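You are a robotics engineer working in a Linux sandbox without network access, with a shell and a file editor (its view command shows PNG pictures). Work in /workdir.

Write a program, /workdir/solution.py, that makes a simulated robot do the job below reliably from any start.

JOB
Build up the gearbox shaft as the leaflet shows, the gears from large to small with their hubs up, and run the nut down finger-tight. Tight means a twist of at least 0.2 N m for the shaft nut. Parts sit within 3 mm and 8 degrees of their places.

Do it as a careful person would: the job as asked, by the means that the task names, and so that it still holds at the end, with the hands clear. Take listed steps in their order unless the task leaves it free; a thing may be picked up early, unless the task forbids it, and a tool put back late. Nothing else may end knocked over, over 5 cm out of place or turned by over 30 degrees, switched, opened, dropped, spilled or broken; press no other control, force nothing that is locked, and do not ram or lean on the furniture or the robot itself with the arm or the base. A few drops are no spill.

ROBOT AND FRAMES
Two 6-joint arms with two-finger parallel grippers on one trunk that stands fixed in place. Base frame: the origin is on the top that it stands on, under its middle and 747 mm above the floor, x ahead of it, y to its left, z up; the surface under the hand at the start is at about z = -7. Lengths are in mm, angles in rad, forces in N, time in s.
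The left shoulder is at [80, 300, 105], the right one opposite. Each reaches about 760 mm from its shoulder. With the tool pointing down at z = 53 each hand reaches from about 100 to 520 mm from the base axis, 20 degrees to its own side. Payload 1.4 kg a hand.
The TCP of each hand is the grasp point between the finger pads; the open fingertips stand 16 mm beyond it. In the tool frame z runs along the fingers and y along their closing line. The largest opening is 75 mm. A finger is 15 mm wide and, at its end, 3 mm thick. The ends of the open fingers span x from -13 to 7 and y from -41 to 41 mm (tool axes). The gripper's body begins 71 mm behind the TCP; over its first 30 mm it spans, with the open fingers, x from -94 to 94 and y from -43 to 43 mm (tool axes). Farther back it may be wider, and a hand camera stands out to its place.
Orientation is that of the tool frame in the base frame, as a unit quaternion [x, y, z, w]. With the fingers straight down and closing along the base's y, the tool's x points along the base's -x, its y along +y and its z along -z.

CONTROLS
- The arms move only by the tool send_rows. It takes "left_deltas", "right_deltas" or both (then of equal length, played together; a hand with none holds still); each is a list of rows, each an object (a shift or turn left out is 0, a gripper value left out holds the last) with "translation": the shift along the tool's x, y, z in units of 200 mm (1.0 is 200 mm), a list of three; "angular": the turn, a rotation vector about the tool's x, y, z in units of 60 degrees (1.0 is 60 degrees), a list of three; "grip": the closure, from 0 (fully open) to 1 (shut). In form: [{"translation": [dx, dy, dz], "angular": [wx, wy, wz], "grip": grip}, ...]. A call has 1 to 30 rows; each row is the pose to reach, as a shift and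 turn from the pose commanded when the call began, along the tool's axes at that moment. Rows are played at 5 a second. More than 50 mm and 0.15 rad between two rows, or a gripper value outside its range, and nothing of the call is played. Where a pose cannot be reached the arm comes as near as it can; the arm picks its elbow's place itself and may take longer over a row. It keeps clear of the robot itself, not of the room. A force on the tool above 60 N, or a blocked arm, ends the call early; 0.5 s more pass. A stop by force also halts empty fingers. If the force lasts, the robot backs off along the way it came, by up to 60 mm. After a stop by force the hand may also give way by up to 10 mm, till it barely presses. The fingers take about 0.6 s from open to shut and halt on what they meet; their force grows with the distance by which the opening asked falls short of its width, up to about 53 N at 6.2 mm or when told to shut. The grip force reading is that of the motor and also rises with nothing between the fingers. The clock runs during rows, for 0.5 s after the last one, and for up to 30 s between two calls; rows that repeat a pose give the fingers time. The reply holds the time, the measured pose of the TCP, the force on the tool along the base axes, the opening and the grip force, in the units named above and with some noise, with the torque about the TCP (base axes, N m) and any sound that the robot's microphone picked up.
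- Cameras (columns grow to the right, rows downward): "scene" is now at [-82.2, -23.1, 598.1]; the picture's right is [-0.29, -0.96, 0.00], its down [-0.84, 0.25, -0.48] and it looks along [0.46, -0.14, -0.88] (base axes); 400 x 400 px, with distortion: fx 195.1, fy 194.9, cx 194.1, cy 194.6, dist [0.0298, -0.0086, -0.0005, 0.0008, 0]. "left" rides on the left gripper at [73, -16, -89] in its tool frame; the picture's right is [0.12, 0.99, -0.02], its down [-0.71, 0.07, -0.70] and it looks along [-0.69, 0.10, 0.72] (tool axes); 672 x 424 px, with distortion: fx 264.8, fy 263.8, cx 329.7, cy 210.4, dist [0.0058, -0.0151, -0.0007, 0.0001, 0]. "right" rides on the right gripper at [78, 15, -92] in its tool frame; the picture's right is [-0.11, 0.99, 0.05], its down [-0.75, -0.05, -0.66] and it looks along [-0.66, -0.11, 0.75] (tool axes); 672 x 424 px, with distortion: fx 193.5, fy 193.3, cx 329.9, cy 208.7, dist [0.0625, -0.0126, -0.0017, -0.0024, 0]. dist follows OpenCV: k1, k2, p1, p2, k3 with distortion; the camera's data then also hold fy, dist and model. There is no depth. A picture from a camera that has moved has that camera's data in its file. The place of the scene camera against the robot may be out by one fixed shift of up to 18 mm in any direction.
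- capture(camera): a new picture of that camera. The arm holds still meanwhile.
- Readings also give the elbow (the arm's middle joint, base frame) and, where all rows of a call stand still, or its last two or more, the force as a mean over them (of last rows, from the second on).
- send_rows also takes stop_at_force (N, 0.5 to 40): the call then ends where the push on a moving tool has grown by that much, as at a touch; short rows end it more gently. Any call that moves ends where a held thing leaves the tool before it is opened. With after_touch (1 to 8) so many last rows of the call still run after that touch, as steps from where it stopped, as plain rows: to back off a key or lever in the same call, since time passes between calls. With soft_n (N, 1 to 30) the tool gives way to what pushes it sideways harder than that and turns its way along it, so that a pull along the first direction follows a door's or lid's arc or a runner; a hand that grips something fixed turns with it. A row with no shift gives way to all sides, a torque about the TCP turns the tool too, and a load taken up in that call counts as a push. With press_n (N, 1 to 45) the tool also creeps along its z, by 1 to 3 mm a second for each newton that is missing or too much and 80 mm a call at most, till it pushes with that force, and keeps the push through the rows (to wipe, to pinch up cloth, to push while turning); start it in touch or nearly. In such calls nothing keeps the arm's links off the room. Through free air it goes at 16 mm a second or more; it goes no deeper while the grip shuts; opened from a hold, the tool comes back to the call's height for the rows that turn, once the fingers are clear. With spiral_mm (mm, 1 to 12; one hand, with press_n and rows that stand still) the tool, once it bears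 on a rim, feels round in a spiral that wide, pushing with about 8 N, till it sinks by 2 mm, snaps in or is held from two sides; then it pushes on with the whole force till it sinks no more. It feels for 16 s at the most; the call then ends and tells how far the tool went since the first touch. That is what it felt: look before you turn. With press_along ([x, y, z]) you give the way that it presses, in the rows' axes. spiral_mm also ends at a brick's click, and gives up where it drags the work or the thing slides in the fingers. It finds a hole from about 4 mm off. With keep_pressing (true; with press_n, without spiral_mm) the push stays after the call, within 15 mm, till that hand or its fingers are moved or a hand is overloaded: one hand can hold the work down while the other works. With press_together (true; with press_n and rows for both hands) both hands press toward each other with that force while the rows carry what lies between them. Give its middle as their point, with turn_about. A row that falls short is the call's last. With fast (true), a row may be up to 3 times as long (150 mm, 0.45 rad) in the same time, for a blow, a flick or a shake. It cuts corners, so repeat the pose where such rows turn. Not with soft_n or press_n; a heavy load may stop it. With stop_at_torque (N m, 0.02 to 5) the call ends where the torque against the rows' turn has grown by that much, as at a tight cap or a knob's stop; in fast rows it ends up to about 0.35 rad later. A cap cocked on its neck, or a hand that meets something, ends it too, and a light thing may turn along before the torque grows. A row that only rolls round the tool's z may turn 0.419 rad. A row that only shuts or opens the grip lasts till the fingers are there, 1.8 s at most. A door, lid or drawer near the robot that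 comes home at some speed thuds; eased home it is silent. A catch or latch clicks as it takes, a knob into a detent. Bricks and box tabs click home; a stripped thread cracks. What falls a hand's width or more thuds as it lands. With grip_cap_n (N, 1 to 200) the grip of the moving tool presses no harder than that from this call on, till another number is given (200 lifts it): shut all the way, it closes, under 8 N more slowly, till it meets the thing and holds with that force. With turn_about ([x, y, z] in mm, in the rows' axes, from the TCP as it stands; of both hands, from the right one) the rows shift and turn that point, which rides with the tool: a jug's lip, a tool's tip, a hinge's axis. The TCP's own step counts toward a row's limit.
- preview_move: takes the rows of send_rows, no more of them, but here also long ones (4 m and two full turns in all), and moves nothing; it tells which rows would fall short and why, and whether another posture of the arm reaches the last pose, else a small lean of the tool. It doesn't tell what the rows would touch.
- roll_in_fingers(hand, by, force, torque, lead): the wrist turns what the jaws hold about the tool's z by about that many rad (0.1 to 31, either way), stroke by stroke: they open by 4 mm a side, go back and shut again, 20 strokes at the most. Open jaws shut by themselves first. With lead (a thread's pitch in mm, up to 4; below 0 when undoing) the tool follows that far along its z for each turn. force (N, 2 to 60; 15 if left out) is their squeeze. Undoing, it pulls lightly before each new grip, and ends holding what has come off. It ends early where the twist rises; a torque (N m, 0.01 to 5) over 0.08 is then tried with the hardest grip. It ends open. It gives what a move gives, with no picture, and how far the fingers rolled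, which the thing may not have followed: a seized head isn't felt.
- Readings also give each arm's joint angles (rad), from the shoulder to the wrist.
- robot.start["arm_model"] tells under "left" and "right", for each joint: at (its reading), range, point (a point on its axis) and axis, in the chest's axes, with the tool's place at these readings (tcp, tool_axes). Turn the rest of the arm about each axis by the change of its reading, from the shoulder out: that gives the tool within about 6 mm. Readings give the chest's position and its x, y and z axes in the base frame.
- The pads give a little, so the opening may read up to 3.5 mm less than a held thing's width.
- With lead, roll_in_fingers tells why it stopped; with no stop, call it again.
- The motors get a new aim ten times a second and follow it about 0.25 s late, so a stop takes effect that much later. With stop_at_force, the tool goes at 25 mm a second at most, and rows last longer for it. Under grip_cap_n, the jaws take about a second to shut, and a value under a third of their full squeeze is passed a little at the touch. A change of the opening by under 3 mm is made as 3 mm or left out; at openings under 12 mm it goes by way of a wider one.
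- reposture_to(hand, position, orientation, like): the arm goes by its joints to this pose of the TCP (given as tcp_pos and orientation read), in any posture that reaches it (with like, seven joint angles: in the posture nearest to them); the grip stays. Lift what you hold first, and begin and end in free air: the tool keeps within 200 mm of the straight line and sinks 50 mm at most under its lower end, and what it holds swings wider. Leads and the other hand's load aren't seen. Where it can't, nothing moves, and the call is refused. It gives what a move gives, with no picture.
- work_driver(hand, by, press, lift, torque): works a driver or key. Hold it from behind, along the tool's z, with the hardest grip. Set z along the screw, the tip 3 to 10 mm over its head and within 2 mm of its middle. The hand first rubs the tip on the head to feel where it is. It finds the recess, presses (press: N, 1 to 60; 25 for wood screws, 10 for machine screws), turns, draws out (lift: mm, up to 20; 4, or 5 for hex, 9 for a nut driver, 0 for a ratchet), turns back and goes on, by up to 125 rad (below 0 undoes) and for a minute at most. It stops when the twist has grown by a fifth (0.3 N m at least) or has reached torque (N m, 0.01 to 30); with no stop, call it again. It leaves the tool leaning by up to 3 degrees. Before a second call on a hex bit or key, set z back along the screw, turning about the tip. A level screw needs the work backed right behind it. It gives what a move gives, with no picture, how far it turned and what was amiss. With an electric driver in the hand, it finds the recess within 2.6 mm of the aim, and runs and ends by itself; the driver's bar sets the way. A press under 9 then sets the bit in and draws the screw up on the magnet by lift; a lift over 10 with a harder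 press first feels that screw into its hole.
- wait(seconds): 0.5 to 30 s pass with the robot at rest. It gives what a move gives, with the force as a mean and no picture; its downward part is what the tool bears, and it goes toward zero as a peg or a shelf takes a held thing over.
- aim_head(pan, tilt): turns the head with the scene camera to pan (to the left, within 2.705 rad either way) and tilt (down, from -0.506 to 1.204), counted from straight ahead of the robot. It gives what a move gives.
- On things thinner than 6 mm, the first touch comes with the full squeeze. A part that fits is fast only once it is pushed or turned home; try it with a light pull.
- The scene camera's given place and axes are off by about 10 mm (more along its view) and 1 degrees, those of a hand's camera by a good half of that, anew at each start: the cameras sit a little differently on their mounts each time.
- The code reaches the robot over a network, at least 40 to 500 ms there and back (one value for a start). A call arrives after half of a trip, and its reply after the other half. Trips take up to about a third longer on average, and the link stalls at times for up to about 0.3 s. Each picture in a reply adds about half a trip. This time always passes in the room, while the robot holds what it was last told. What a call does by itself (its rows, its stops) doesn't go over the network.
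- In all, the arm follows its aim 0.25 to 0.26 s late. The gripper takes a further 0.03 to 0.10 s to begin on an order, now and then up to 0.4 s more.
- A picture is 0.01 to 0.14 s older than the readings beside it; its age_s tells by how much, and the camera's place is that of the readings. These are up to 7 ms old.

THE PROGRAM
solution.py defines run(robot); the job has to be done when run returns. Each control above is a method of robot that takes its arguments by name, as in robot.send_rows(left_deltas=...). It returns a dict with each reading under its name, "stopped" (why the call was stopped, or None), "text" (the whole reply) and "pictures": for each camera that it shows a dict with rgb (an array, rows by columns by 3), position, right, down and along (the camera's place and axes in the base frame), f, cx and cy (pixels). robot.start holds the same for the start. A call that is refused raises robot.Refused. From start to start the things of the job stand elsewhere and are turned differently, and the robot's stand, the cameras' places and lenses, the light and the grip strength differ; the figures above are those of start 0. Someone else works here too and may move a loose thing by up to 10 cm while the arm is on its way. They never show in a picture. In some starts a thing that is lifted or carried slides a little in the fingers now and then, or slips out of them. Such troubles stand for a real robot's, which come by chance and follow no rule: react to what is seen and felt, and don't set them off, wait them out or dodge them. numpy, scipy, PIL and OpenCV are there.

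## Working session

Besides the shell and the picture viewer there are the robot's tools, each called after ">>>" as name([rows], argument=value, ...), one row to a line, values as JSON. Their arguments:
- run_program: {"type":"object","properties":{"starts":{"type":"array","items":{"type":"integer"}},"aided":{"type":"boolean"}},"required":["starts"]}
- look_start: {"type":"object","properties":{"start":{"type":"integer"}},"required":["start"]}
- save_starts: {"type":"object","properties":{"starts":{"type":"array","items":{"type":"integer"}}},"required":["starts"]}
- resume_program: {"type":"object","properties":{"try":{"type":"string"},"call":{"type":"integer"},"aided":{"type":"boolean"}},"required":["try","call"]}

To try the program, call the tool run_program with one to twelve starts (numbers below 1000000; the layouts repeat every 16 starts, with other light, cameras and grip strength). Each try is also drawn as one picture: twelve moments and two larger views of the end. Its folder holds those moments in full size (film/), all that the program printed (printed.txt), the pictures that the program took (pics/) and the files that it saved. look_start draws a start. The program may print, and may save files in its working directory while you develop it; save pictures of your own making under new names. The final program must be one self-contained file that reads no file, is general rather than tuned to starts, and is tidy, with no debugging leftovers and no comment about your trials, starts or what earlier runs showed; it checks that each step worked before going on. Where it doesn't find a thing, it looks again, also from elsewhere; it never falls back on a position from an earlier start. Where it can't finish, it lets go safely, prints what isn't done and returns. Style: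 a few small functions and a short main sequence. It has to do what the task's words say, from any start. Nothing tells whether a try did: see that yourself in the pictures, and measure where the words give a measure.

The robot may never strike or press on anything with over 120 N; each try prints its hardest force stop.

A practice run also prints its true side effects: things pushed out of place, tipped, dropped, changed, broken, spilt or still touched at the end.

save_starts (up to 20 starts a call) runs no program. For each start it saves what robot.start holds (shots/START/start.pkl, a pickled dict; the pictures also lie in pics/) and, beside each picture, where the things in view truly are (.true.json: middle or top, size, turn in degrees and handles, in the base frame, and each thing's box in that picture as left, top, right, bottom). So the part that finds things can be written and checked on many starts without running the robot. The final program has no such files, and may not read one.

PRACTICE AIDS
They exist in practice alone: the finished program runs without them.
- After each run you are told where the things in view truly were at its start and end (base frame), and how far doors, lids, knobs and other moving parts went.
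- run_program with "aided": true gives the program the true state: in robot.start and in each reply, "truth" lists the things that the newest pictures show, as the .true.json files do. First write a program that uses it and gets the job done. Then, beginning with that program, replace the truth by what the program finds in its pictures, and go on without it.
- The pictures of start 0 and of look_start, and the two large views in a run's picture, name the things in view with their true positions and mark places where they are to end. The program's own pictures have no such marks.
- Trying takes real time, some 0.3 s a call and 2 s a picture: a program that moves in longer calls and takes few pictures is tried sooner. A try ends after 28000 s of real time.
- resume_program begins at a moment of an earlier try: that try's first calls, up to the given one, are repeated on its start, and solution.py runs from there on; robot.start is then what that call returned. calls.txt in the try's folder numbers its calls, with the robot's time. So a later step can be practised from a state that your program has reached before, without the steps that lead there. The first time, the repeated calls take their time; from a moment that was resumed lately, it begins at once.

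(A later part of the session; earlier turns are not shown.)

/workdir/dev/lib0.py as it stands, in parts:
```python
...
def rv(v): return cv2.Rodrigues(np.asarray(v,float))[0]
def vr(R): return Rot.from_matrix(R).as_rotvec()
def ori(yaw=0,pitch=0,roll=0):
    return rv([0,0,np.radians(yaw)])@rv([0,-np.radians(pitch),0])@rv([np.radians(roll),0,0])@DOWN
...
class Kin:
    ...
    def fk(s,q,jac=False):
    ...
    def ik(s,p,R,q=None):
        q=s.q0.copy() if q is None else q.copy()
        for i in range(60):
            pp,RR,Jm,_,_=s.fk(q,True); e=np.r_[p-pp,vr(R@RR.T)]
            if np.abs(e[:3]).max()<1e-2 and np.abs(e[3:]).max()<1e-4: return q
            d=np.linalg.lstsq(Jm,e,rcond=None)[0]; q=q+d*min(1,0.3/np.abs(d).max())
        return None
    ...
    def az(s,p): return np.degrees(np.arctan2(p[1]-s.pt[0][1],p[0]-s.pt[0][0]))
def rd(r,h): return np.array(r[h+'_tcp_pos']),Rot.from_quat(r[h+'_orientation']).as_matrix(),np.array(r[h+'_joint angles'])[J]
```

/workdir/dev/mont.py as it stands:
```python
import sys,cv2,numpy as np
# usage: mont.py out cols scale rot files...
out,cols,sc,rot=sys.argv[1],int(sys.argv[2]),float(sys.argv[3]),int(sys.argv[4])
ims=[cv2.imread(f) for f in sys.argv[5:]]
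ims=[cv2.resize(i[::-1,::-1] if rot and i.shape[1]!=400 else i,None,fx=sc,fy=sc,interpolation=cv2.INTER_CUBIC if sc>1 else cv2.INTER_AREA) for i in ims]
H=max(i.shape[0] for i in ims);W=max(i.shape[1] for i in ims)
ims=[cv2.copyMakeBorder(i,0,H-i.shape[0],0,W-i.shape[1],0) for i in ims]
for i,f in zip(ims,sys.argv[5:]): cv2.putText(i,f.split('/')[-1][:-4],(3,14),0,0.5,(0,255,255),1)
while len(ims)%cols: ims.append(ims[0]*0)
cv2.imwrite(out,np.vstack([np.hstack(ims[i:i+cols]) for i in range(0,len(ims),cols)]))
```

>>> run_program(starts=[2], aided=true)

```text
start 2: the program ran to its end; ended at 178 s after 208 calls; force stops 0; side effects: none; picture: runs/004_start2/film.png
truly, at the start (base frame, mm): large ball bearing middle [117.0, -35.0, 5.0], turned -84.0 degrees; large gear middle [432.0, 218.0, 8.0], turned -47.0 degrees; medium splined gear middle [219.0, -21.0, 8.0], turned -143.0 degrees; brass selector sleeve middle [361.0, 57.0, 6.0], turned -5.0 degrees; medium plain gear middle [276.0, 192.0, 8.0], turned -69.0 degrees; small gear middle [408.0, -137.0, 8.0], turned 125.0 degrees; black spacer middle [214.0, -206.0, 5.0], turned 64.0 degrees; small ball bearing middle [371.0, -285.0, 4.0], turned 76.0 degrees; shaft washer middle [275.0, -96.0, 18.0], turned -90.0 degrees; shaft nut middle [223.0, 59.0, 3.0], turned 158.0 degrees; toothed steel plate middle [410.0, 423.0, 18.0], turned -74.0 degrees; toothed steel plate middle [293.0, 422.0, 18.0], turned -90.0 degrees; clutch spring middle [408.0, 530.0, 24.0], turned -83.0 degrees; knurled spring nut middle [307.0, 533.0, 19.0], turned -104.0 degrees; clutch spring middle [362.0, 560.0, 24.0], turned -93.0 degrees; brass thrust button middle [459.0, 572.0, 12.0], turned -90.0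 degrees
truly, at the end (base frame, mm): large ball bearing middle [117.0, -35.0, 5.0], turned -84.0 degrees; large gear middle [432.0, 218.0, 8.0], turned -47.0 degrees; medium splined gear middle [219.0, -21.0, 8.0], turned -143.0 degrees; brass selector sleeve middle [361.0, 57.0, 6.0], turned -5.0 degrees; medium plain gear middle [276.0, 192.0, 8.0], turned -69.0 degrees; small gear middle [408.0, -137.0, 8.0], turned 125.0 degrees; black spacer middle [214.0, -206.0, 5.0], turned 64.0 degrees; small ball bearing middle [371.0, -285.0, 4.0], turned 76.0 degrees; shaft washer middle [275.0, -96.0, 18.0], turned -90.0 degrees; shaft nut middle [223.0, 59.0, 3.0], turned 158.0 degrees; toothed steel plate middle [293.0, 422.0, 18.0], turned -90.0 degrees; toothed steel plate middle [410.0, 423.0, 18.0], turned -74.0 degrees; knurled spring nut middle [307.0, 533.0, 19.0], turned -104.0 degrees; clutch spring middle [408.0, 530.0, 24.0], turned -83.0 degrees; knurled spring nut middle [243.0, 556.0, 19.0], turned -123.0 degrees; clutch spring middle [362.0, 560.0, 24.0], turned -93.0 degrees
 -0.64] [ 0.1  -0.94  1.38 -0.72 -1.17  2.24] [1.3 1.5 1.2]
left [269.23 302.53 122.6 ] 128.2 1.9 None [0.47 6.57 1.  ] [ 0.13  0.37 -1.04  0.07  1.32 -4.85] [ 1.5 -2.8 -0.5]
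left [219.67 282.33  71.85] 130.6 0.4 None [ 2.03 -8.93  2.65] [ 0.   -0.43 -0.74  0.33 -1.92  3.5 ] [0.4 5.4 0.1]
left [318.3  172.79  95.17] 133.1 0.5 None [-1.4   5.91 -0.07] [-0.02 -1.07  1.21 -0.5   1.86  0.39] [-0.8 -2.7 -0.1]
left [363.45 280.47  99.18] 135.7 0.5 None [-3.85 -6.87 -2.18] [ 0.14  0.93 -0.78  0.61 -1.69  4.91] [4.1 3.2 0.3]
left [376.74 300.57 134.05] 138.1 0.4 None [2.16 0.23 0.15] [ 0.05 -1.03  1.08 -1.39 -0.98 -4.56] [-4.6 -1.9 -0.4]
left [296.13 299.2   91.53] 140.6 0.4 None [-3.33 -0.6   1.67] [-0.04  0.81 -0.93  1.81 -0.92 -1.86] [ 4.6 -1.1 -2.2]
left [288.3  261.06 114.52] 143.1 0.5 None [-2.5   2.94  4.38] [-0.1   0.21 -0.99  1.04  1.32  4.98] [ 3.9 -1.  -0.8]
left [218.   292.97 151.73] 145.8 0.5 None [ 2.8   8.03 -0.43] [ 0.3   0.51 -0.92 -1.09  1.63 -4.83] [ 1.3 -3.9  1.1]
left [302.57 282.07 155.43] 148.3 0.5 None [-6.77 -8.57 -5.03] [-0.16 -0.51  1.21 -0.33 -2.71  3.94] [2.8 6.3 2. ]
left [330.66 197.13 179.29] 150.8 0.4 None [-6.76 10.67 -9.39] [ 0.39  0.45  1.02  0.9   2.84 -4.63] [ 0.9 -8.4  2.4]
left [243.98 285.93 102.98] 153.4 0.5 None [-8.38 -4.93  0.72] [-0.3   0.48 -0.98  1.85 -2.15  4.95] [8.4 2.5 0.3]
left [300. 250. 170.] 155.9 0.5 None [ 1.6  6.  -1.3] [ 0.3  -0.69  0.97 -1.2   1.45 -4.7 ] [-2.5 -4.2 -1.2]
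left [300.  60. 215.] 158.3 0.5 None [ 0.9 -1.5 -1.4] [ 0.09 -0.8   1.44 -1.65  0.3   1.38] [-2.1  2.4  0.2]
skip left [300.   6. 215.] [0.89 0.46 0.88 1.55 1.6  0.1 ]
right [ 250. -100.  200.] 160.8 0.5 None [-4.6 -8.4 -4.1] [ 0.   -0.04 -1.2   4.05  1.89  2.23] [4.8 6.8 8. ]
right [ 280. -110.  230.] 163.3 0.5 None [ 8.5 -3.8 -2.7] [ 0.32 -0.46 -1.25  3.8   5.4   1.03] [-7.4  3.8  8.5]
left [300. 250. 200.] 165.9 0.5 None [ 6.2 -1.6  5.2] [ 0.12  0.27 -1.34 -0.48 -0.33 -1.6 ] [-1.4  0.  -2. ]
right [280. -60. 215.] 168.7 0.6 None [ 0.5 12.1  0.7] [-0.06 -0.82  1.35 -3.4  -3.15 -0.81] [ -2.8 -11.8  -2. ]
skip right [300.   6. 215.] [ 1.2   0.74  0.62  1.97  2.06 -1.19]
skip right [300.   6. 215.] None
right [300.   6. 215.] 171.2 0.5 None [-12.4   0.3 -15.4] [ 0.37 -0.85  1.73 -1.76 -4.84  4.86] [ 7.4 -1.1 11.7]
right [280. -60. 215.] 173.8 0.5 None [  9.8 -13.1   6.7] [-0.06 -0.36 -1.17  1.41  4.18 -5.05] [-9.1  9.2 -1.5]
right [ 300. -250.  170.] 176.3 0.5 None [-2.6  0.9  1.8] [ 0.29  0.51 -0.91  1.31 -0.61 -2.18] [ 1.9  0.7 -0.6]
```

```bash
cd /workdir/runs/004*; head -c 2500 printed.txt; ls pics/*.png | tail -12
```

```text
{'stopped': None, 'text': 'every row is in reach', 'every row is in reach': '', 'truth': [{'name': 'large ball bearing', 'centre': [117.0, -35.0, 5.0], 'size': [44.0, 44.0, 13.0], 'yaw': -84.0, 'tilt': 0, 'foot_top_z': [-2.0, 11.0]}, {'name': 'large gear', 'centre': [432.0, 218.0, 8.0], 'size': [86.0, 86.0, 19.0], 'yaw': -47.0, 'tilt': 0, 'foot_top_z': [-2.0, 17.0]}, {'name': 'medium splined gear', 'centre': [219.0, -21.0, 8.0], 'size': [74.0, 74.0, 19.0], 'yaw': -143.0, 'tilt': 0, 'foot_top_z': [-2.0, 17.0]}, {'name': 'brass selector sleeve', 'centre': [361.0, 57.0, 6.0], 'size': [42.0, 42.0, 15.0], 'yaw': -5.0, 'tilt': 0, 'foot_top_z': [-2.0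, 13.0]}, {'name': 'medium plain gear', 'centre': [276.0, 192.0, 8.0], 'size': [63.0, 63.0, 19.0], 'yaw': -69.0, 'tilt': 0, 'foot_top_z': [-2.0, 17.0]}, {'name': 'small gear', 'centre': [408.0, -137.0, 8.0], 'size': [52.0, 52.0, 19.0], 'yaw': 125.0, 'tilt': 0, 'foot_top_z': [-2.0, 17.0]}, {'name': 'black spacer', 'centre': [214.0, -206.0, 5.0], 'size': [27.0, 27.0, 13.0], 'yaw': 64.0, 'tilt': 0, 'foot_top_z': [-2.0, 11.0]}, {'name': 'small ball bearing', 'centre': [371.0, -285.0, 4.0], 'size': [40.0, 40.0, 11.0], 'yaw': 76.0, 'tilt': 0, 'foot_top_z': [-2.0, 9.0]}, {'name': 'shaft washer', 'centre': [275.0, -96.0, 18.0], 'size': [26.0, 26.0, 4.0], 'yaw': -90.0, 'tilt': 0, 'foot_top_z': [16.0, 20.0]}, {'name': 'shaft nut', 'centre': [223.0, 59.0, 3.0], 'size': [18.0, 21.0, 10.0], 'yaw': 158.0, 'tilt': 0, 'foot_top_z': [-2.0, 9.0]}, {'name': 'toothed steel plate', 'centre': [410.0, 423.0, 18.0], 'size': [102.0, 102.0, 2.0], 'yaw': -74.0, 'tilt': 0, 'foot_top_z': [17.0, 19.0]}, {'name': 'toothed steel plate', 'centre': [293.0, 422.0, 18.0], 'size': [102.0, 102.0, 2.0], 'yaw': -90.0, 'tilt': 0, 'foot_top_z': [17.0, 19.0]}, {'name': 'clutch spring', 'centre': [408.0, 530.0, 24.0], 'size': [16.0, 16.0, 21.0], 'yaw': -83.0, 'tilt': 0, 'foot_top_z': [13.0, 34.0]}, {'name': 'knurled spring nut', 'centre': [307.0, 533.0, 19.0], 'size': [18.0, 18.0, 11.0], 'yaw': -104.0, 'tilt': 0, 'foot_top_z': [13.0, 25.0]}, {'name': 'clutch spring', 'centre': [362.0, 560.0, 24.0], 'size': [16.0, 16.0, 21.0], 'yaw': -93.0, 'tilt': 0, 'foot_top_z': [13.0, 34.0]}, {'name': 'brass thrust button', 'centre': [459.0, 572.0, 12.0], 'size': [19.0, 19.0, 21.0], 'yaw': -90.0, 'tilt': 0, 'foot_top_z': [2.0, 23.0]}], 'pictures': {}}
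right [ 320.13 -176.66   74.92] 1.4 0.5 None [-7.43 -7.04 -2.82] [-0.06  1.22 -1.1   2.86  1.22 -3.69] [8.8 4.1 0.9]
right [ pics/195_left.png
pics/199_left.png
pics/202_left.png
pics/205_left.png
pics/208_left.png
pics/214_left.png
pics/217_right.png
pics/221_right.png
pics/224_left.png
pics/227_right.png
pics/231_right.png
pics/234_right.png
```

```bash
cd /workdir/runs/004*/pics && python3 ../../../dev/mont.py /workdir/dev/o.png 2 1.3 1 214_left.png 217_right.png 221_right.png 231_right.png; cd /workdir; python3 -c "
import sys; sys.path.insert(0,'dev')
from lib0 import *
np.set_printoptions(precision=2,suppress=True,linewidth=200)
L=pickle.load(open('runs/004_start2/log.pkl','rb'))
for e in L[:10]+L[31:38]:
    h=e['h'];print(h,np.degrees(rd(e['r0'],h)[2]-e['cmd'][2]),np.degrees(rd(e['r'],h)[2]-e['cmd'][2]),e['r']['clock']-e['r0']['clock'],e['r'][h+'_contact_force'])
for e in L[30:36]: print(np.degrees(rd(e['r'],'right')[2]-L[30]['cmd'][2]))
"
```

```text
right [-0.06  1.22 -1.1   2.86  1.22 -3.69] [-0.06  1.11 -0.98  0.91  0.99 -0.94] 1.1 [4.3, 1.0, 0.9]
right [-0.53  0.87  1.11 -1.18 -1.69  4.68] [-0.53  0.87  1.11 -0.55 -1.17  0.67] 1.0999999999999996 [-0.8, -1.2, -3.0]
right [ 0.31 -0.68 -0.82  0.87  1.64 -5.05] [ 0.31 -0.68 -0.82  0.59  0.84 -0.98] 1.0999999999999996 [-0.8, 1.1, 2.5]
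right [-0.12 -0.94  1.29 -2.14 -2.13  5.05] [-0.   -0.88  1.12 -0.65 -0.92  0.87] 1.1999999999999993 [-4.7, -3.0, -2.1]
right [ 0.14  0.44 -0.88  0.29  2.07 -3.14] [ 0.14  0.44 -0.88  0.29  0.98 -0.85] 1.0999999999999996 [1.0, -0.9, 1.8]
right [-0.2  -0.71  1.34 -2.3   0.45  3.73] [-0.14 -0.71  1.17 -0.81  0.45  1.03] 1.1000000000000014 [-4.2, 1.3, -2.1]
right [ 0.03 -0.8   1.46  0.32 -0.96  4.72] [ 0.15 -0.8   1.06  0.32 -0.5   0.94] 1.1999999999999993 [-4.9, 0.8, -1.7]
right [ 0.23 -0.81  0.63 -0.82 -1.35 -5.04] [ 0.23 -0.81  0.57 -0.54 -0.55 -0.86] 1.1000000000000014 [-5.3, -2.6, -1.5]
right [-0.19  0.73 -1.57  1.87 -0.73  2.38] [-0.31  0.73 -0.88  0.78 -0.61  0.83] 1.1000000000000014 [4.0, 0.2, 0.7]
right [ 0.32 -1.34  1.27 -2.13 -2.67  2.6 ] [ 0.32 -1.17  1.15 -0.64 -0.78  1.  ] 1.1999999999999993 [-6.3, -2.6, -2.9]
left [-0.18  0.9  -1.07  0.09 -1.39  4.76] [ 0.05  0.9  -0.96  0.15 -0.81  0.87] 1.0999999999999943 [2.9, -1.5, 0.8]
left [-0.02  0.44 -0.31 -0.66 -1.56 -4.37] [-0.02  0.44 -0.31 -0.43 -0.99 -0.93] 1.2000000000000028 [0.8, -0.5, 0.1]
left [ 0.2   0.73 -1.01  2.3   1.91 -4.23] [ 0.03  0.73 -1.01  0.87  0.93 -0.73] 1.0999999999999943 [4.2, 0.4, 1.0]
left [-0.25  0.28  0.47 -1.56 -1.83 -2.24] [-0.2   0.28  0.47 -0.59 -0.86 -0.75] 1.2000000000000028 [0.4, 0.9, -1.3]
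left [ 0.17 -0.73  1.18 -1.1   1.96  3.2 ] [ 0.17 -0.62  1.01 -0.47  1.16  0.79] 1.0999999999999943 [-6.7, 0.3, -2.2]
left [ 0.17  0.28 -0.8   0.23  0.47 -2.75] [ 0.06  0.22 -0.75  0.29  0.47 -0.92] 1.1000000000000085 [1.8, -0.4, 2.3]
left [-0.26 -0.5  -0.77  1.23 -1.91  4.43] [-0.09 -0.5  -0.77  0.54 -0.94  0.71] 1.0999999999999943 [0.6, -0.4, 1.7]
[ 0.   -0.4  -0.4  -0.7   0.59 -0.81]
[ 0.   -0.4  -0.4  -0.7   0.59 -0.81]
[ 0.   -0.4  -0.4  -0.7   0.59 -0.81]
[ 0.   -0.4  -0.4  -0.7   0.59 -0.81]
[ 0.   -0.4  -0.4  -0.7   0.59 -0.81]
[ 0.   -0.4  -0.4  -0.7   0.59 -0.81]
```

View /workdir/dev/o.png

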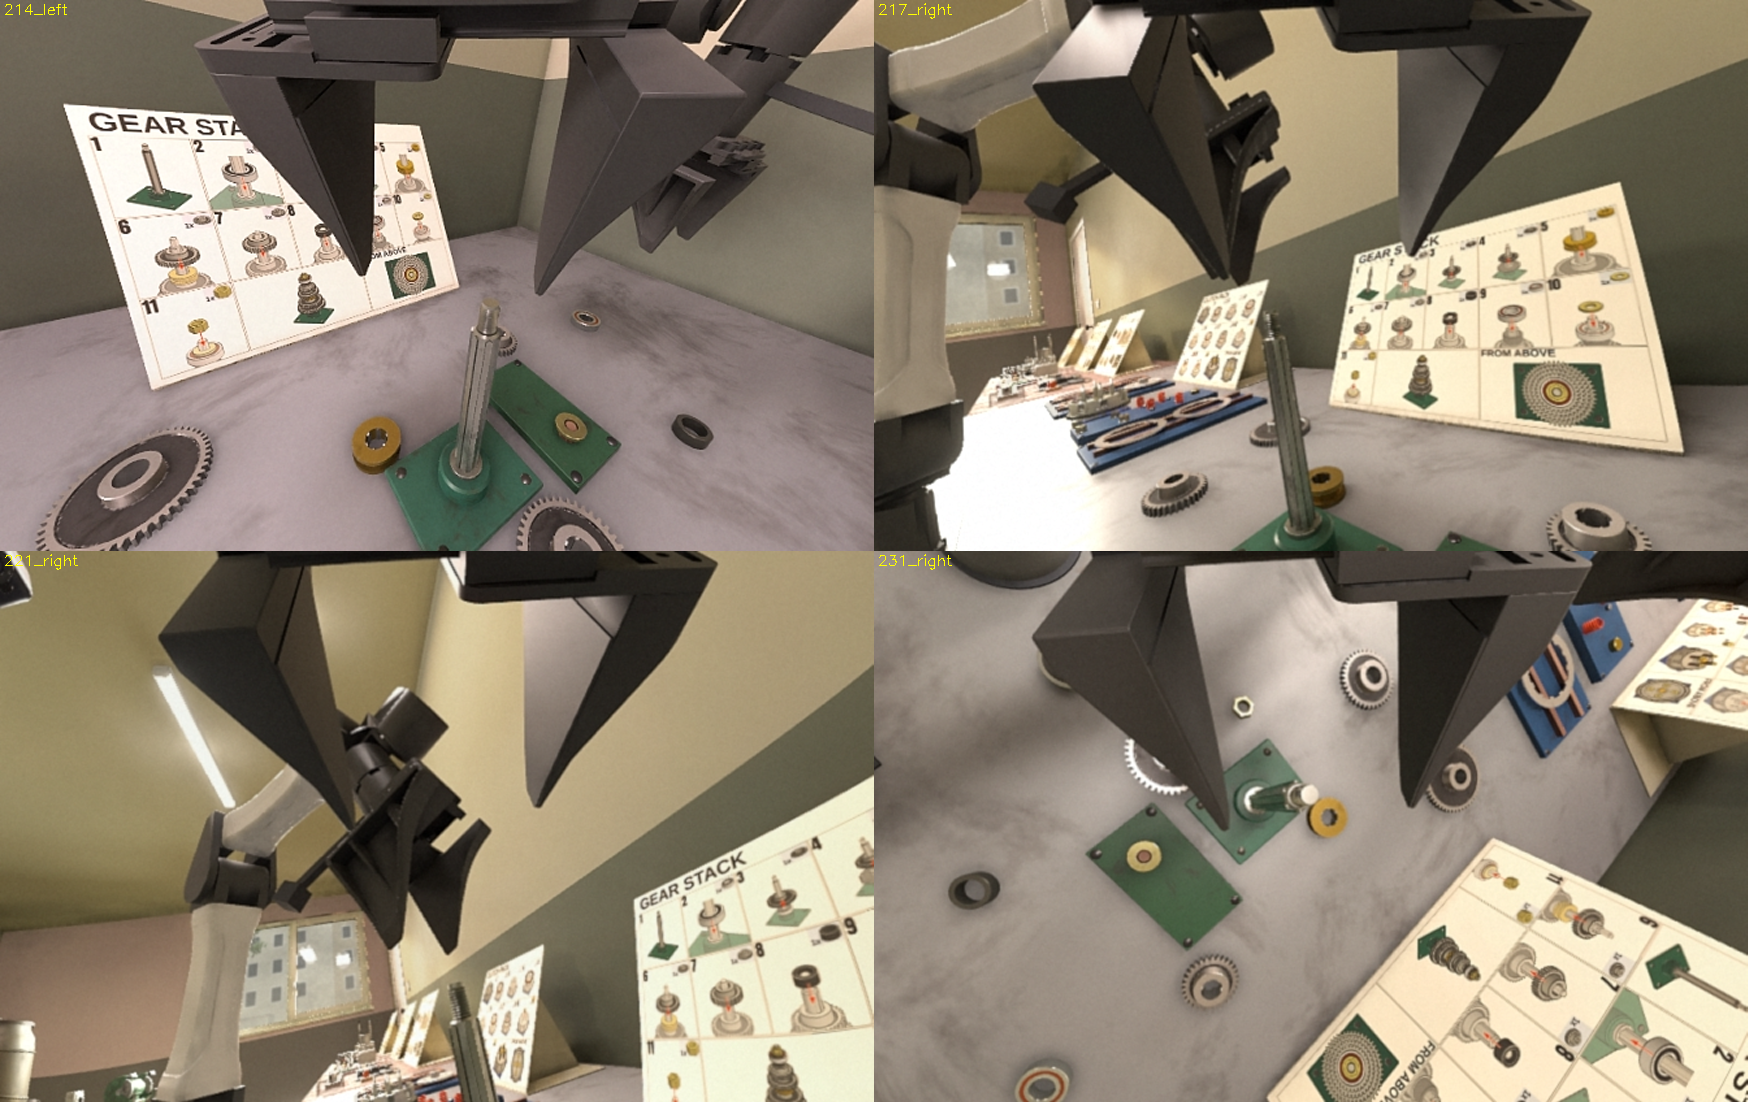

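```bash
cd /workdir && cat > dev/sfm.py <<'E'
import sys; sys.path.insert(0,'dev')
from lib0 import *
from scipy.optimize import least_squares
np.set_printoptions(precision=2,suppress=True,linewidth=200)
def camR(p): return Rot.from_matrix(np.array([p['right'],p['down'],p['along']]).T).as_matrix()
def project(p,pose,P):
    q=(P-pose[0])@pose[1]; z=np.maximum(q[...,2],1e-3)
    x,y=q[...,0]/z,q[...,1]/z; k1,k2,p1,p2,k3=p['dist']; r=x*x+y*y
    d=1+k1*r+k2*r*r+k3*r**3
    uv=np.stack([p['f']*(x*d+2*p1*x*y+p2*(r+2*x*x))+p['cx'],p['fy']*(y*d+p1*(r+2*y*y)+2*p2*x*y)+p['cy']],-1)
    uv[r>3.5]=-1000; return uv
def rays(p,uv):
    K=np.array([[p['f'],0,p['cx']],[0,p['fy'],p['cy']],[0,0,1]])
    n=cv2.undistortPointsIter(np.array(uv,float).reshape(-1,1,2),K,np.array(p['dist'],float),None,None,(3,30,1e-8)).reshape(-1,2)
    return np.c_[n,np.ones(len(n))]
def hit(pose,r,z):
    d=r@pose[1].T; return pose[0]+d*((z-pose[0][2])/d[:,2])[:,None]
def gmask(pics):
    g=np.array([cv2.GaussianBlur(p['rgb'].mean(2),(0,0),1) for p in pics]); m=np.percentile(g,70,axis=0)
    return m
if __name__=='__main__':
    L=[e for e in pickle.load(open(sys.argv[1]+'/log.pkl','rb')) if 'pic' in e][:60]
    out=[gmask([e['pic'] for e in L if e['h']==h]) for h in('left','right')]
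    X,Y=np.meshgrid(np.arange(560,0,-1.),np.arange(450,-450,-1.),indexing='ij')
    o=[]
    for e in (L[0],L[3],L[33],L[40]):
        p=e['pic']; uv=project(p,(p['position'],camR(p)),np.stack([X,Y,0*X-2],-1)).astype(np.float32)
        g=np.log(p['rgb'].mean(2)+10).astype(np.float32)
        g=cv2.remap(g,uv[...,0],uv[...,1],cv2.INTER_LINEAR)
        o.append(np.clip(128+1500*(cv2.GaussianBlur(g,(0,0),1)-cv2.GaussianBlur(g,(0,0),6)),0,255))
    top=cv2.resize(np.hstack(out),(1800,560))
    cv2.imwrite('dev/o.png',cv2.resize(np.vstack([top,np.hstack(o[:2]),np.hstack(o[2:])]),None,fx=.75,fy=.75,interpolation=cv2.INTER_AREA))
E
python3 dev/sfm.py runs/004_start2
```

```text
[ WARN:0@1.026] global loadsave.cpp:1063 imwrite_ Unsupported depth image for selected encoder is fallbacked to CV_8U.
```

View /workdir/dev/o.png

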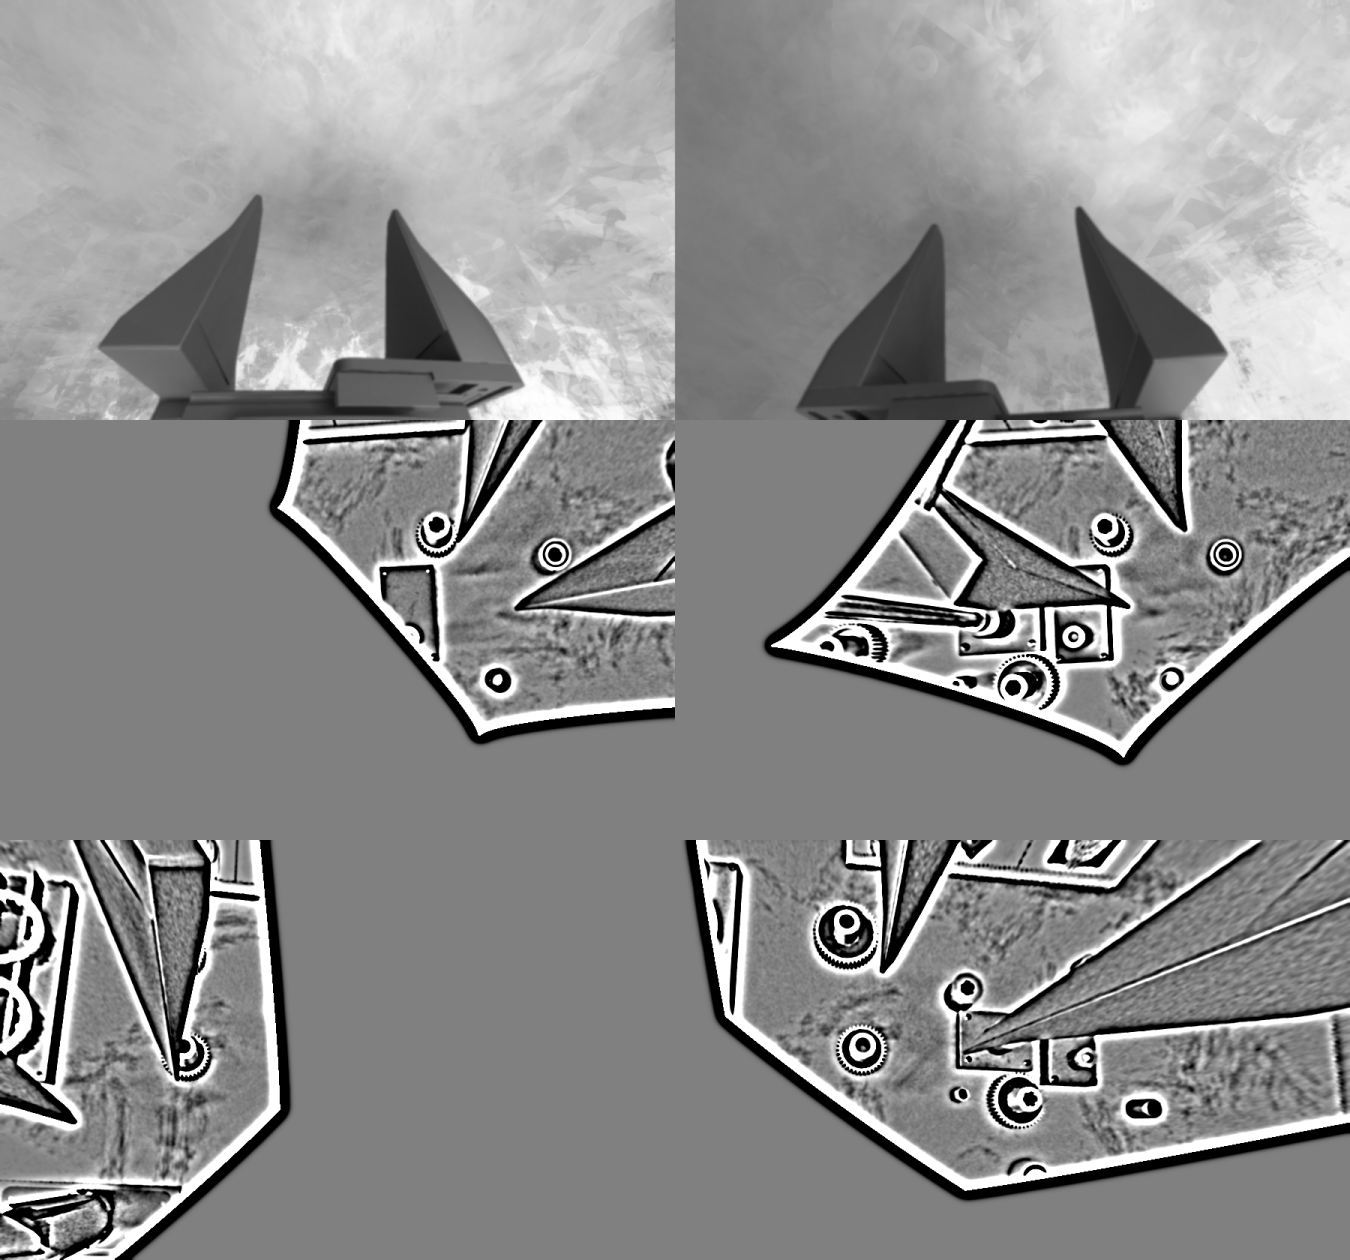

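```bash
cd /workdir && cat > dev/sfm2.py <<'E'
from sfm import *
from scipy import sparse
def fmask(pics):
    m=gmask(pics); bg=cv2.GaussianBlur(cv2.dilate(cv2.GaussianBlur(m,(0,0),3),np.ones((1,1))),(0,0),1)
    t=0.72*np.median(m[60:200,250:420]); k=(m<t).astype(np.uint8)
    k[-25:,100:570]=1
    n,lab=cv2.connectedComponents(k); k=(lab==lab[-1,336]).astype(np.uint8)
    k=np.maximum.accumulate(k,0)
    return cv2.dilate(k,np.ones((21,41),np.uint8))
def ortho(p,pose,mask,z,res,clean):
    X,Y=np.meshgrid(np.arange(20,520,res),np.arange(-600,450,res),indexing='ij')
    P=np.stack([X,Y,0*X+z],-1)
    uv=project(p,pose,P).astype(np.float32)
    g=np.log(cv2.GaussianBlur(p['rgb'].mean(2),(0,0),0.6*res)+10).astype(np.float32)
    g=cv2.remap(g,uv[...,0],uv[...,1],cv2.INTER_LINEAR,borderMode=cv2.BORDER_REPLICATE)
    ok=cv2.remap(1-mask,uv[...,0],uv[...,1],cv2.INTER_NEAREST)
    d=np.linalg.norm(P-pose[0],axis=2); ok[(pose[0][2]-z)/d<0.5]=0
    hp=cv2.GaussianBlur(g,(0,0),1)-cv2.GaussianBlur(g,(0,0),4)
    if clean:
        e=np.abs(cv2.GaussianBlur(g,(0,0),1)-cv2.GaussianBlur(g,(0,0),2.5))>0.035
        ok[cv2.dilate(e.astype(np.uint8),np.ones((5,5),np.uint8))>0]=0
    ok=cv2.erode(ok,np.ones((11,11),np.uint8))
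    return np.clip(hp,-0.04,0.04)*ok,ok
def match(pics,poses,masks,z,res,S,clean,H=16,step=20,thr=0.75):
    O=[ortho(p,po,m,z,res,clean) for p,po,m in zip(pics,poses,masks)]
    M=[]; sh=O[0][0].shape; rng=np.random.default_rng(0)
    for a in range(H+S,sh[0]-H-S,step):
        for b in range(H+S,sh[1]-H-S,step):
            V=[i for i,o in enumerate(O) if o[1][a-H:a+H+1,b-H:b+H+1].mean()>0.85]
            if len(V)<2: continue
            V=rng.permutation(V)
            for k,i in enumerate(V):
                for j in V[k+1:k+3]:
                    c=cv2.matchTemplate(O[j][0][a-H-S:a+H+S+1,b-H-S:b+H+S+1],O[i][0][a-H:a+H+1,b-H:b+H+1],cv2.TM_CCOEFF_NORMED)
                    u,v=np.unravel_index(c.argmax(),c.shape)
                    if c[u,v]<thr or min(u,v)==0 or max(u,v)==2*S: continue
                    g=np.array([c[u+1,v]-c[u-1,v],c[u,v+1]-c[u,v-1]])/2; x=(c[u+1,v+1]+c[u-1,v-1]-c[u+1,v-1]-c[u-1,v+1])/4
                    Hs=np.array([[c[u+1,v]+c[u-1,v]-2*c[u,v],x],[x,c[u,v+1]+c[u,v-1]-2*c[u,v]]])
                    if np.linalg.eigvalsh(-Hs)[0]<0.025: continue
                    d=np.array([u,v])-S-np.linalg.solve(Hs,g)
                    P=np.array([20+a*res,-600+b*res]); M.append((i,j,*P,*(P+d*res)))
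    M=np.array(M); I,Jx=M[:,0].astype(int),M[:,1].astype(int)
    C=np.array([p[0] for p in poses]); R=np.array([p[1] for p in poses])
    ra=np.einsum('ni,nij->nj',np.c_[M[:,2:4],0*I+z]-C[I],R[I]); rb=np.einsum('ni,nij->nj',np.c_[M[:,4:6],0*I+z]-C[Jx],R[Jx])
    return I,Jx,ra,rb
def resid(C,R,M,z):
    I,Jx,ra,rb=M
    def h(I,r):
        d=np.einsum('nij,nj->ni',R[I],r); t=(z-C[I,2])/d[:,2]; return C[I,:2]+d[:,:2]*t[:,None],t
    a,ta=h(I,ra); b,tb=h(Jx,rb); return (a-b)/((ta+tb)/2)[:,None]
if __name__=='__main__':
    L=[e for e in pickle.load(open(sys.argv[1]+'/log.pkl','rb')) if 'pic' in e][:60]
    z=L[0]['r']['truth'][0]['foot_top_z'][0]
    mk={h:fmask([e['pic'] for e in L if e['h']==h]) for h in('left','right')}
    pics=[e['pic'] for e in L]; masks=[mk[e['h']] for e in L]
    C0=np.array([p['position'] for p in pics]); R0=np.array([camR(p) for p in pics]); n=len(L)
    x=np.zeros((n,6))
    def pose(x): return C0+x[:,:3],Rot.from_rotvec(x[:,3:]).as_matrix()@R0
    pri=np.tile([10,10,10,.06,.06,.06],n)
    for res,S,clean,sig in((2,22,False,4),(2,8,False,2),(1,10,True,1),(1,5,True,.4),(1,3,True,.3)):
        M=match(pics,list(zip(*pose(x))),masks,z,res,S,clean,step=12 if res==2 else 20,thr=0.6 if res==2 else 0.75)
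        for it in range(12):
            r=resid(*pose(x),M,z); w=np.repeat(1/np.sqrt(1+(r**2).sum(1)/(sig*max(1,6-it))**2),2)/sig/3
            Jm=np.zeros((r.size,n*6),np.float32)
            for i in range(n):
                sel=np.where((M[0]==i)|(M[1]==i))[0]; Ms=[m[sel] for m in M]
                for k in range(6):
                    y=x.copy(); y[i,k]+=1e-5; d=(resid(*pose(y),Ms,z)-r[sel])/1e-5
                    Jm[2*sel,i*6+k]=d[:,0]; Jm[2*sel+1,i*6+k]=d[:,1]
            A=sparse.csr_matrix(Jm*w[:,None]); x-=np.linalg.solve((A.T@A).toarray()+np.diag(1/pri**2),A.T@(w*r.ravel())+x.ravel()/pri**2).reshape(n,6)
        e=np.linalg.norm(r,axis=1); print(len(e),np.percentile(e,[50,80,95]))
    cnt=np.array([(((M[0]==i)|(M[1]==i))&(e<0.7)).sum() for i in range(n)])
    pickle.dump((pose(x),M,cnt,z),open(sys.argv[1]+'/ba.pkl','wb'))
    for i in range(0,n,4): print(L[i]['h'],cnt[i],x[i,:3],np.degrees(x[i,3:]))
E
cd dev && time python3 sfm2.py ../runs/004_start2
```

```text
3825 [1.14 2.28 4.52]
4192 [0.98 2.21 4.56]
4150 [0.23 0.39 0.64]
4212 [0.17 0.3  0.52]
4455 [0.17 0.31 0.5 ]
right 95 [9.75 0.97 2.83] [-0.26  0.06 -3.43]
right 210 [ 9.51 -1.31  2.75] [ 0.18  0.54 -3.28]
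right 154 [4.68 3.31 3.81] [-0.47  0.26 -3.58]
right 229 [-5.75 -3.62  3.48] [-0.31 -1.45 -3.58]
right 188 [-1.77  1.94  2.6 ] [-0.93 -0.95 -3.24]
right 161 [-3.75 -2.72  5.21] [-1.33 -0.57 -3.4 ]
right 72 [ 7.94  3.87 -0.01] [-0.33 -1.16 -3.37]
right 253 [6.5  2.47 2.3 ] [-0.09 -0.27 -3.2 ]
left 153 [ 1.56 -0.56  3.02] [-0.2  -4.    1.33]
left 96 [-4.22 -1.08 -3.89] [-2.12 -3.09  2.2 ]
left 103 [-3.97 -3.14 -1.54] [-2.49 -2.37  1.52]
left 160 [-1.38 -0.74 -1.85] [-1.68 -2.76  1.65]
left 103 [-1.26 -1.73 -1.66] [-1.95 -2.45  1.57]
left 118 [-0.38  1.27 -0.79] [-1.48 -3.13  1.76]
left 202 [-0.11  1.42  3.17] [ 0.54 -3.67  1.42]
real	0m23.952s
user	0m22.562s
sys	0m1.986s
```

```bash
cd /workdir/dev && cat > fitm.py <<'E'
from sfm import *
L=[e for e in pickle.load(open(sys.argv[1]+'/log.pkl','rb')) if 'pic' in e][:60]
(C,R),M,cnt,z=pickle.load(open(sys.argv[1]+'/ba.pkl','rb'))
st=pickle.load(open('../shots/%s/start.pkl'%sys.argv[1].split('start')[-1],'rb'))
def grav(K,q):
    p,Rr,_,A,P=K.fk(q,True)
    ms=[(1,1.2,(P[1]+P[2])/2),(2,0.9,(P[2]+P[3])/2),(3,0.45,(P[3]+P[4])/2),(4,0.35,P[5]),(5,0.7,p+Rr@[-35,0,-95])]
    return np.array([sum(A[j]@np.cross(c-P[j],[0,0,-9.8e-3*m]) for k,m,c in ms if k>=j) for j in range(6)])
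for h in('right','left'):
    K=Kin(st,h); idx=[i for i,e in enumerate(L) if e['h']==h and cnt[i]>60]
    Q=np.array([rd(L[i]['r'],h)[2] for i in idx]); G=np.array([grav(K,q) for q in Q]); 
    E=np.array([L[i]['cmd'][2] for i in idx])-Q
    T=[K.fk(q) for q in Q]
    mp=np.array([t[1].T@(L[i]['pic']['position']-t[0]) for t,i in zip(T,idx)]); mR=Rot.from_matrix([t[1].T@camR(L[i]['pic']) for t,i in zip(T,idx)])
    print(h,'mount',mp.mean(0),mp.std(0),'fk-vs-tcp',np.std([t[0]-rd(L[i]['r'],h)[0] for t,i in zip(T,idx)],axis=0),'G',G.mean(0),G.std(0))
    mp=mp.mean(0); mR=mR.mean().as_matrix()
    def f(x,use):
        x=x*use; r=[]
        for q,g,e,i in zip(Q,G,E,idx):
            p,Rr=K.fk(q+np.radians(x[:6]+x[6:12]*g+x[12:18]*np.sign(e)+x[29:35]*np.tanh(g/0.1)))
            c=p+Rr@(mp+x[18:21]); Rc=Rr@rv(np.radians(x[21:24]))@mR
            Y=rv([0,0,np.radians(x[27])])
            r.append(np.r_[c-(Y@(C[i]-[300,0,z])*(1+x[28]/100)+[300,0,z]+x[24:27]),np.degrees(vr(Rc@(Y@R[i]).T))*4])
        return np.array(r)
    pri=np.r_[[3]*6,[1]*6,[.5]*6,[5]*3,[.6]*3,[5]*3,1,2,[.5]*6]
    for name,u in(('mount only',np.r_[[0]*18,[10]*6,[1]*5,[0]*6]),('offs',np.r_[[1]*6,[0]*12,[1]*11,[0]*6]),('offs+grav',np.r_[[1]*12,[0]*6,[1]*11,[0]*6]),('offs+grav+gsign',np.r_[[1]*12,[0]*6,[1]*17]),('all',np.ones(35))):
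        s=least_squares(lambda x:np.r_[f(x,u).ravel()/0.3,x/pri],np.zeros(35),loss='soft_l1'); r=f(s.x,u); x=s.x*u
        print(' ',name,'rms',r.std(0)/[1,1,1,4,4,4])
        if name!='mount only': print('     off',x[:6],'flex',x[6:12],'dir',x[12:18],'gs',x[29:],'\n     mount',x[18:24],'gauge',x[24:29])
E
python3 fitm.py ../runs/004_start2
```

```text
right mount [ 84.25  13.5  -91.29] [0.2  0.17 0.17] fk-vs-tcp [0.21 0.22 0.21] G [ 0.    6.13  4.62 -0.12 -0.01 -0.  ] [0.   1.77 0.29 0.24 0.12 0.01]
  mount only rms [0.52 0.62 1.12 0.22 0.44 0.2 ]
  offs rms [0.35 0.54 0.35 0.16 0.2  0.17]
     off [-0.36 -0.35  0.07 -0.04  0.88  3.35] flex [ 0. -0. -0.  0. -0.  0.] dir [ 0.  0. -0.  0.  0. -0.] gs [0. 0. 0. 0. 0. 0.] 
     mount [ 0.42  1.36 -4.57 -0.4   0.18  0.05] gauge [-2.46 -0.13  4.66 -0.34 -1.04]
  offs+grav rms [0.36 0.47 0.26 0.19 0.11 0.17]
     off [-0.43 -0.45 -0.06 -0.32  0.94  3.38] flex [-0.    0.02  0.09  0.57  0.43  0.1 ] dir [-0.  0.  0.  0.  0. -0.] gs [0. 0. 0. 0. 0. 0.] 
     mount [ 0.55  1.38 -3.85 -0.47  0.22  0.05] gauge [-2.04 -0.2   2.17 -0.44 -0.93]
  offs+grav+gsign rms [0.37 0.48 0.26 0.18 0.11 0.17]
     off [-0.4  -0.44  0.03 -0.31  0.93  3.37] flex [-0.    0.02  0.07  0.35  0.73  0.01] dir [ 0.  0. -0. -0.  0. -0.] gs [ 0.   -0.01  0.    0.07 -0.05  0.04] 
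     mount [ 0.53  1.36 -3.87 -0.46  0.21  0.05] gauge [-2.22 -0.09  2.24 -0.41 -0.92]
  all rms [0.3  0.38 0.26 0.17 0.11 0.08]
     off [-0.41 -0.48  0.33 -0.34  0.95  3.35] flex [ 0.    0.03  0.01  0.34  0.47 -0.  ] dir [-0.08 -0.05 -0.01 -0.03 -0.09 -0.08] gs [ 0.   -0.01  0.01  0.07 -0.08 -0.  ] 
     mount [ 0.54  1.47 -4.32 -0.48  0.19  0.05] gauge [-2.28 -0.19  2.62 -0.4  -0.97]
left mount [ 79.78 -10.93 -87.95] [0.18 0.18 0.16] fk-vs-tcp [0.19 0.16 0.21] G [ 0.    5.22  4.64 -0.12  0.   -0.  ] [0.   1.58 0.27 0.21 0.1  0.01]
  mount only rms [1.5  0.95 2.15 1.6  0.87 0.58]
  offs rms [0.46 0.46 0.44 0.19 0.17 0.2 ]
     off [ 0.62  0.2  -1.15 -2.68 -0.6   1.94] flex [ 0.  0.  0.  0. -0.  0.] dir [-0. -0.  0.  0. -0.  0.] gs [0. 0. 0. 0. 0. 0.] 
     mount [ 3.54  1.52 -3.52  0.26 -0.11 -0.12] gauge [ 5.16 -2.    4.36 -0.34 -1.2 ]
  offs+grav rms [0.4  0.44 0.41 0.13 0.13 0.19]
     off [ 0.65 -0.07 -0.94 -2.86 -0.57  1.93] flex [ 0.    0.04 -0.01  0.67  1.5   1.17] dir [ 0.  0. -0. -0. -0.  0.] gs [0. 0. 0. 0. 0. 0.] 
     mount [ 3.74  1.48 -2.3   0.28  0.08 -0.12] gauge [ 4.86 -2.37  1.96 -0.38 -1.1 ]
  offs+grav+gsign rms [0.34 0.43 0.44 0.12 0.14 0.18]
     off [ 0.65 -0.07 -1.07 -2.76 -0.57  1.93] flex [-0.    0.04  0.01  0.39  0.07  0.16] dir [-0.  0. -0. -0. -0.  0.] gs [ 0.   -0.   -0.03  0.11  0.23  0.62] 
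     mount [ 3.65  1.48 -1.65  0.29  0.08 -0.12] gauge [ 4.79 -2.33  1.65 -0.39 -1.12]
  all rms [0.34 0.39 0.4  0.11 0.13 0.12]
     off [ 0.66 -0.05 -0.95 -2.76 -0.59  1.91] flex [ 0.    0.03 -0.01  0.42  0.09  0.17] dir [-0.03 -0.   -0.04 -0.03 -0.13 -0.12] gs [ 0.   -0.   -0.03  0.08  0.05  0.82] 
     mount [ 3.6   1.45 -1.59  0.26  0.05 -0.12] gauge [ 4.42 -2.11  1.82 -0.39 -1.22]
```

```bash
cd /workdir && cat > dev/e3.py <<'E'
def run(robot):
    np.set_printoptions(precision=2,suppress=True,linewidth=200)
    h='right'; K=Kin(robot.start,h); out={}
    p=np.array([300,-100,200.]); R=ori(K.az(p),20); q0=K.ik(p,R)
    robot.reposture_to(hand=h,position=p.tolist(),orientation=Rot.from_matrix(R).as_quat().tolist(),like=np.insert(q0,2,0).tolist())
    S={'q':q0}
    def play(qs,tag,**k):
        p0,R0=K.fk(S['q']); rows=[]
        for q in qs:
            p,R=K.fk(q); rows.append({'translation':(R0.T@(p-p0)/200).tolist(),'angular':(vr(R0.T@R)/(np.pi/3)).tolist()})
        r=robot.send_rows(right_deltas=rows,**k); S['q']=qs[-1]
        out.setdefault(tag,[]).append((qs[-1],r)); return r
    rng=np.random.default_rng(1)
    for i in range(40):
        q=q0+rng.uniform(-1,1,6)*[.2,.1,.1,.2,.3,.6]-[.3,0,0,0,0,0]
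        play([S['q']+(q-S['q'])*min(1,k/14) for k in range(1,19)],'rand')
    def to(q,tag): play([S['q']+(q-S['q'])*min(1,k/14) for k in range(1,19)],tag)
    to(q0,'x')
    for j in range(6):
        for d in [1]*14+[-1]*22:
            q=S['q'].copy(); q[j]+=np.radians(0.2)*d; play([q]*3,'step%d'%j)
    for amp in (1.5,2.5,4):
      for i in range(6):
        q=q0+rng.uniform(-1,1,6)*.05; to(q,'x')
        play([q+np.radians(amp)*np.array([.4,1,1,1,1,1])*(1-k/24)*[1,1,-1,-1][k%4]*[1,1,-1,1,1,1] for k in range(25)],'dither%g'%amp)
    for i in range(4): out.setdefault('wait',[]).append((S['q'],robot.wait(seconds=2)))
    pickle.dump(out,open('log.pkl','wb'))
E
cat dev/lib0.py dev/e3.py > solution.py
```

```text
(no output)
```

>>> run_program(starts=[18])

```text
start 18: the program crashed; ended at 574 s after 284 calls; force stops 0; side effects: none; picture: runs/005_start18/film.png
truly, at the start (base frame, mm): large ball bearing middle [117.0, -35.0, 5.0], turned -84.0 degrees; large gear middle [432.0, 218.0, 8.0], turned -47.0 degrees; medium splined gear middle [219.0, -21.0, 8.0], turned -143.0 degrees; brass selector sleeve middle [361.0, 57.0, 6.0], turned -5.0 degrees; medium plain gear middle [276.0, 192.0, 8.0], turned -69.0 degrees; small gear middle [408.0, -137.0, 8.0], turned 125.0 degrees; black spacer middle [214.0, -206.0, 5.0], turned 64.0 degrees; small ball bearing middle [371.0, -285.0, 4.0], turned 76.0 degrees; shaft washer middle [275.0, -96.0, 18.0], turned -90.0 degrees; shaft nut middle [223.0, 59.0, 3.0], turned 158.0 degrees; toothed steel plate middle [410.0, 423.0, 18.0], turned -74.0 degrees; toothed steel plate middle [293.0, 422.0, 18.0], turned -90.0 degrees; clutch spring middle [408.0, 530.0, 24.0], turned -83.0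 degrees; knurled spring nut middle [307.0, 533.0, 19.0], turned -104.0 degrees; clutch spring middle [362.0, 560.0, 24.0], turned -93.0 degrees; brass thrust button middle [459.0, 572.0, 12.0], turned -90.0 degrees
truly, at the end (base frame, mm): large ball bearing middle [117.0, -35.0, 5.0], turned -84.0 degrees; large gear middle [432.0, 218.0, 8.0], turned -47.0 degrees; medium splined gear middle [219.0, -21.0, 8.0], turned -143.0 degrees; brass selector sleeve middle [361.0, 57.0, 6.0], turned -5.0 degrees; medium plain gear middle [276.0, 192.0, 8.0], turned -69.0 degrees; small gear middle [408.0, -137.0, 8.0], turned 125.0 degrees; black spacer middle [214.0, -206.0, 5.0], turned 64.0 degrees; small ball bearing middle [371.0, -285.0, 4.0], turned 76.0 degrees; shaft washer middle [275.0, -96.0, 18.0], turned -90.0 degrees; shaft nut middle [223.0, 59.0, 3.0], turned 158.0 degrees; toothed steel plate middle [410.0, 423.0, 18.0], turned -74.0 degrees; toothed steel plate middle [293.0, 422.0, 18.0], turned -90.0 degrees; clutch spring middle [408.0, 530.0, 24.0], turned -83.0 degrees; knurled spring nut middle [307.0, 533.0, 19.0], turned -104.0 degrees; clutch spring middle [362.0, 560.0, 24.0], turned -93.0 degrees; brass thrust button middle [459.0, 572.0, 12.0], turned -90.0 degrees
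Traceback (most recent call last):
  File "solution.py", line 59, in run
    play([q+np.radians(amp)*np.array([.4,1,1,1,1,1])*(1-k/24)*[1,1,-1,-1][k%4]*[1,1,-1,1,1,1] for k in range(25)],'dither%g'%amp)
    ~~~~^^^^^^^^^^^^^^^^^^^^^^^^^^^^^^^^^^^^^^^^^^^^^^^^^^^^^^^^^^^^^^^^^^^^^^^^^^^^^^^^^^^^^^^^^^^^^^^^^^^^^^^^^^^^^^^^^^^^^^^^^
  File "solution.py", line 45, in play
    r=robot.send_rows(right_deltas=rows,**k); S['q']=qs[-1]
Refused: row 3 steps farther than a row can; nothing moved
```

```bash
cd /workdir; python3 -c "
import sys; sys.path.insert(0,'dev')
from lib0 import *
np.set_printoptions(precision=2,suppress=True,linewidth=250)
O=pickle.load(open('runs/005_start18/log.pkl','rb')); K=Kin(pickle.load(open('shots/2/start.pkl','rb')),'right')
E=np.array([np.degrees(rd(r,'right')[2]-q) for q,r in O['rand']]); D=np.sign(np.diff([q for q,r in O['rand']],axis=0))
for a in (slice(0,13),slice(13,26),slice(26,39)):
    f=np.array([np.polyfit(D[a,j],E[1:][a,j],1) for j in range(6)]); print('lag',f[:,0],'bias',f[:,1])
T=np.array([K.fk(rd(r,'right')[2],True)[2].T@np.r_[np.array(r['right_contact_force'])/1000,r['right_ft_torque']] for q,r in O['rand']])
print('kp',np.array([np.polyfit(np.radians(E[:,j]),T[:,j],1) for j in range(6)]).T)
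for j in range(6):
    q=np.degrees([rd(r,'right')[2][j] for q,r in O['step%d'%j]]); print(j,q-np.degrees(O['step%d'%j][0][0][j])+0.2)
for k in O:
    if k.startswith(('dith','wait')):
        print(k)
        for q,r in O[k][:4]: print('  ',np.degrees(rd(r,'right')[2]-q),rd(r,'right')[0]-K.fk(q)[0],r['right_contact_force'],r['clock'])
"
```

```text
Traceback (most recent call last):
  File "<string>", line 5, in <module>
    O=pickle.load(open('runs/005_start18/log.pkl','rb')); K=Kin(pickle.load(open('shots/2/start.pkl','rb')),'right')
                  ~~~~^^^^^^^^^^^^^^^^^^^^^^^^^^^^^^^^^
FileNotFoundError: [Errno 2] No such file or directory: 'runs/005_start18/log.pkl'
```

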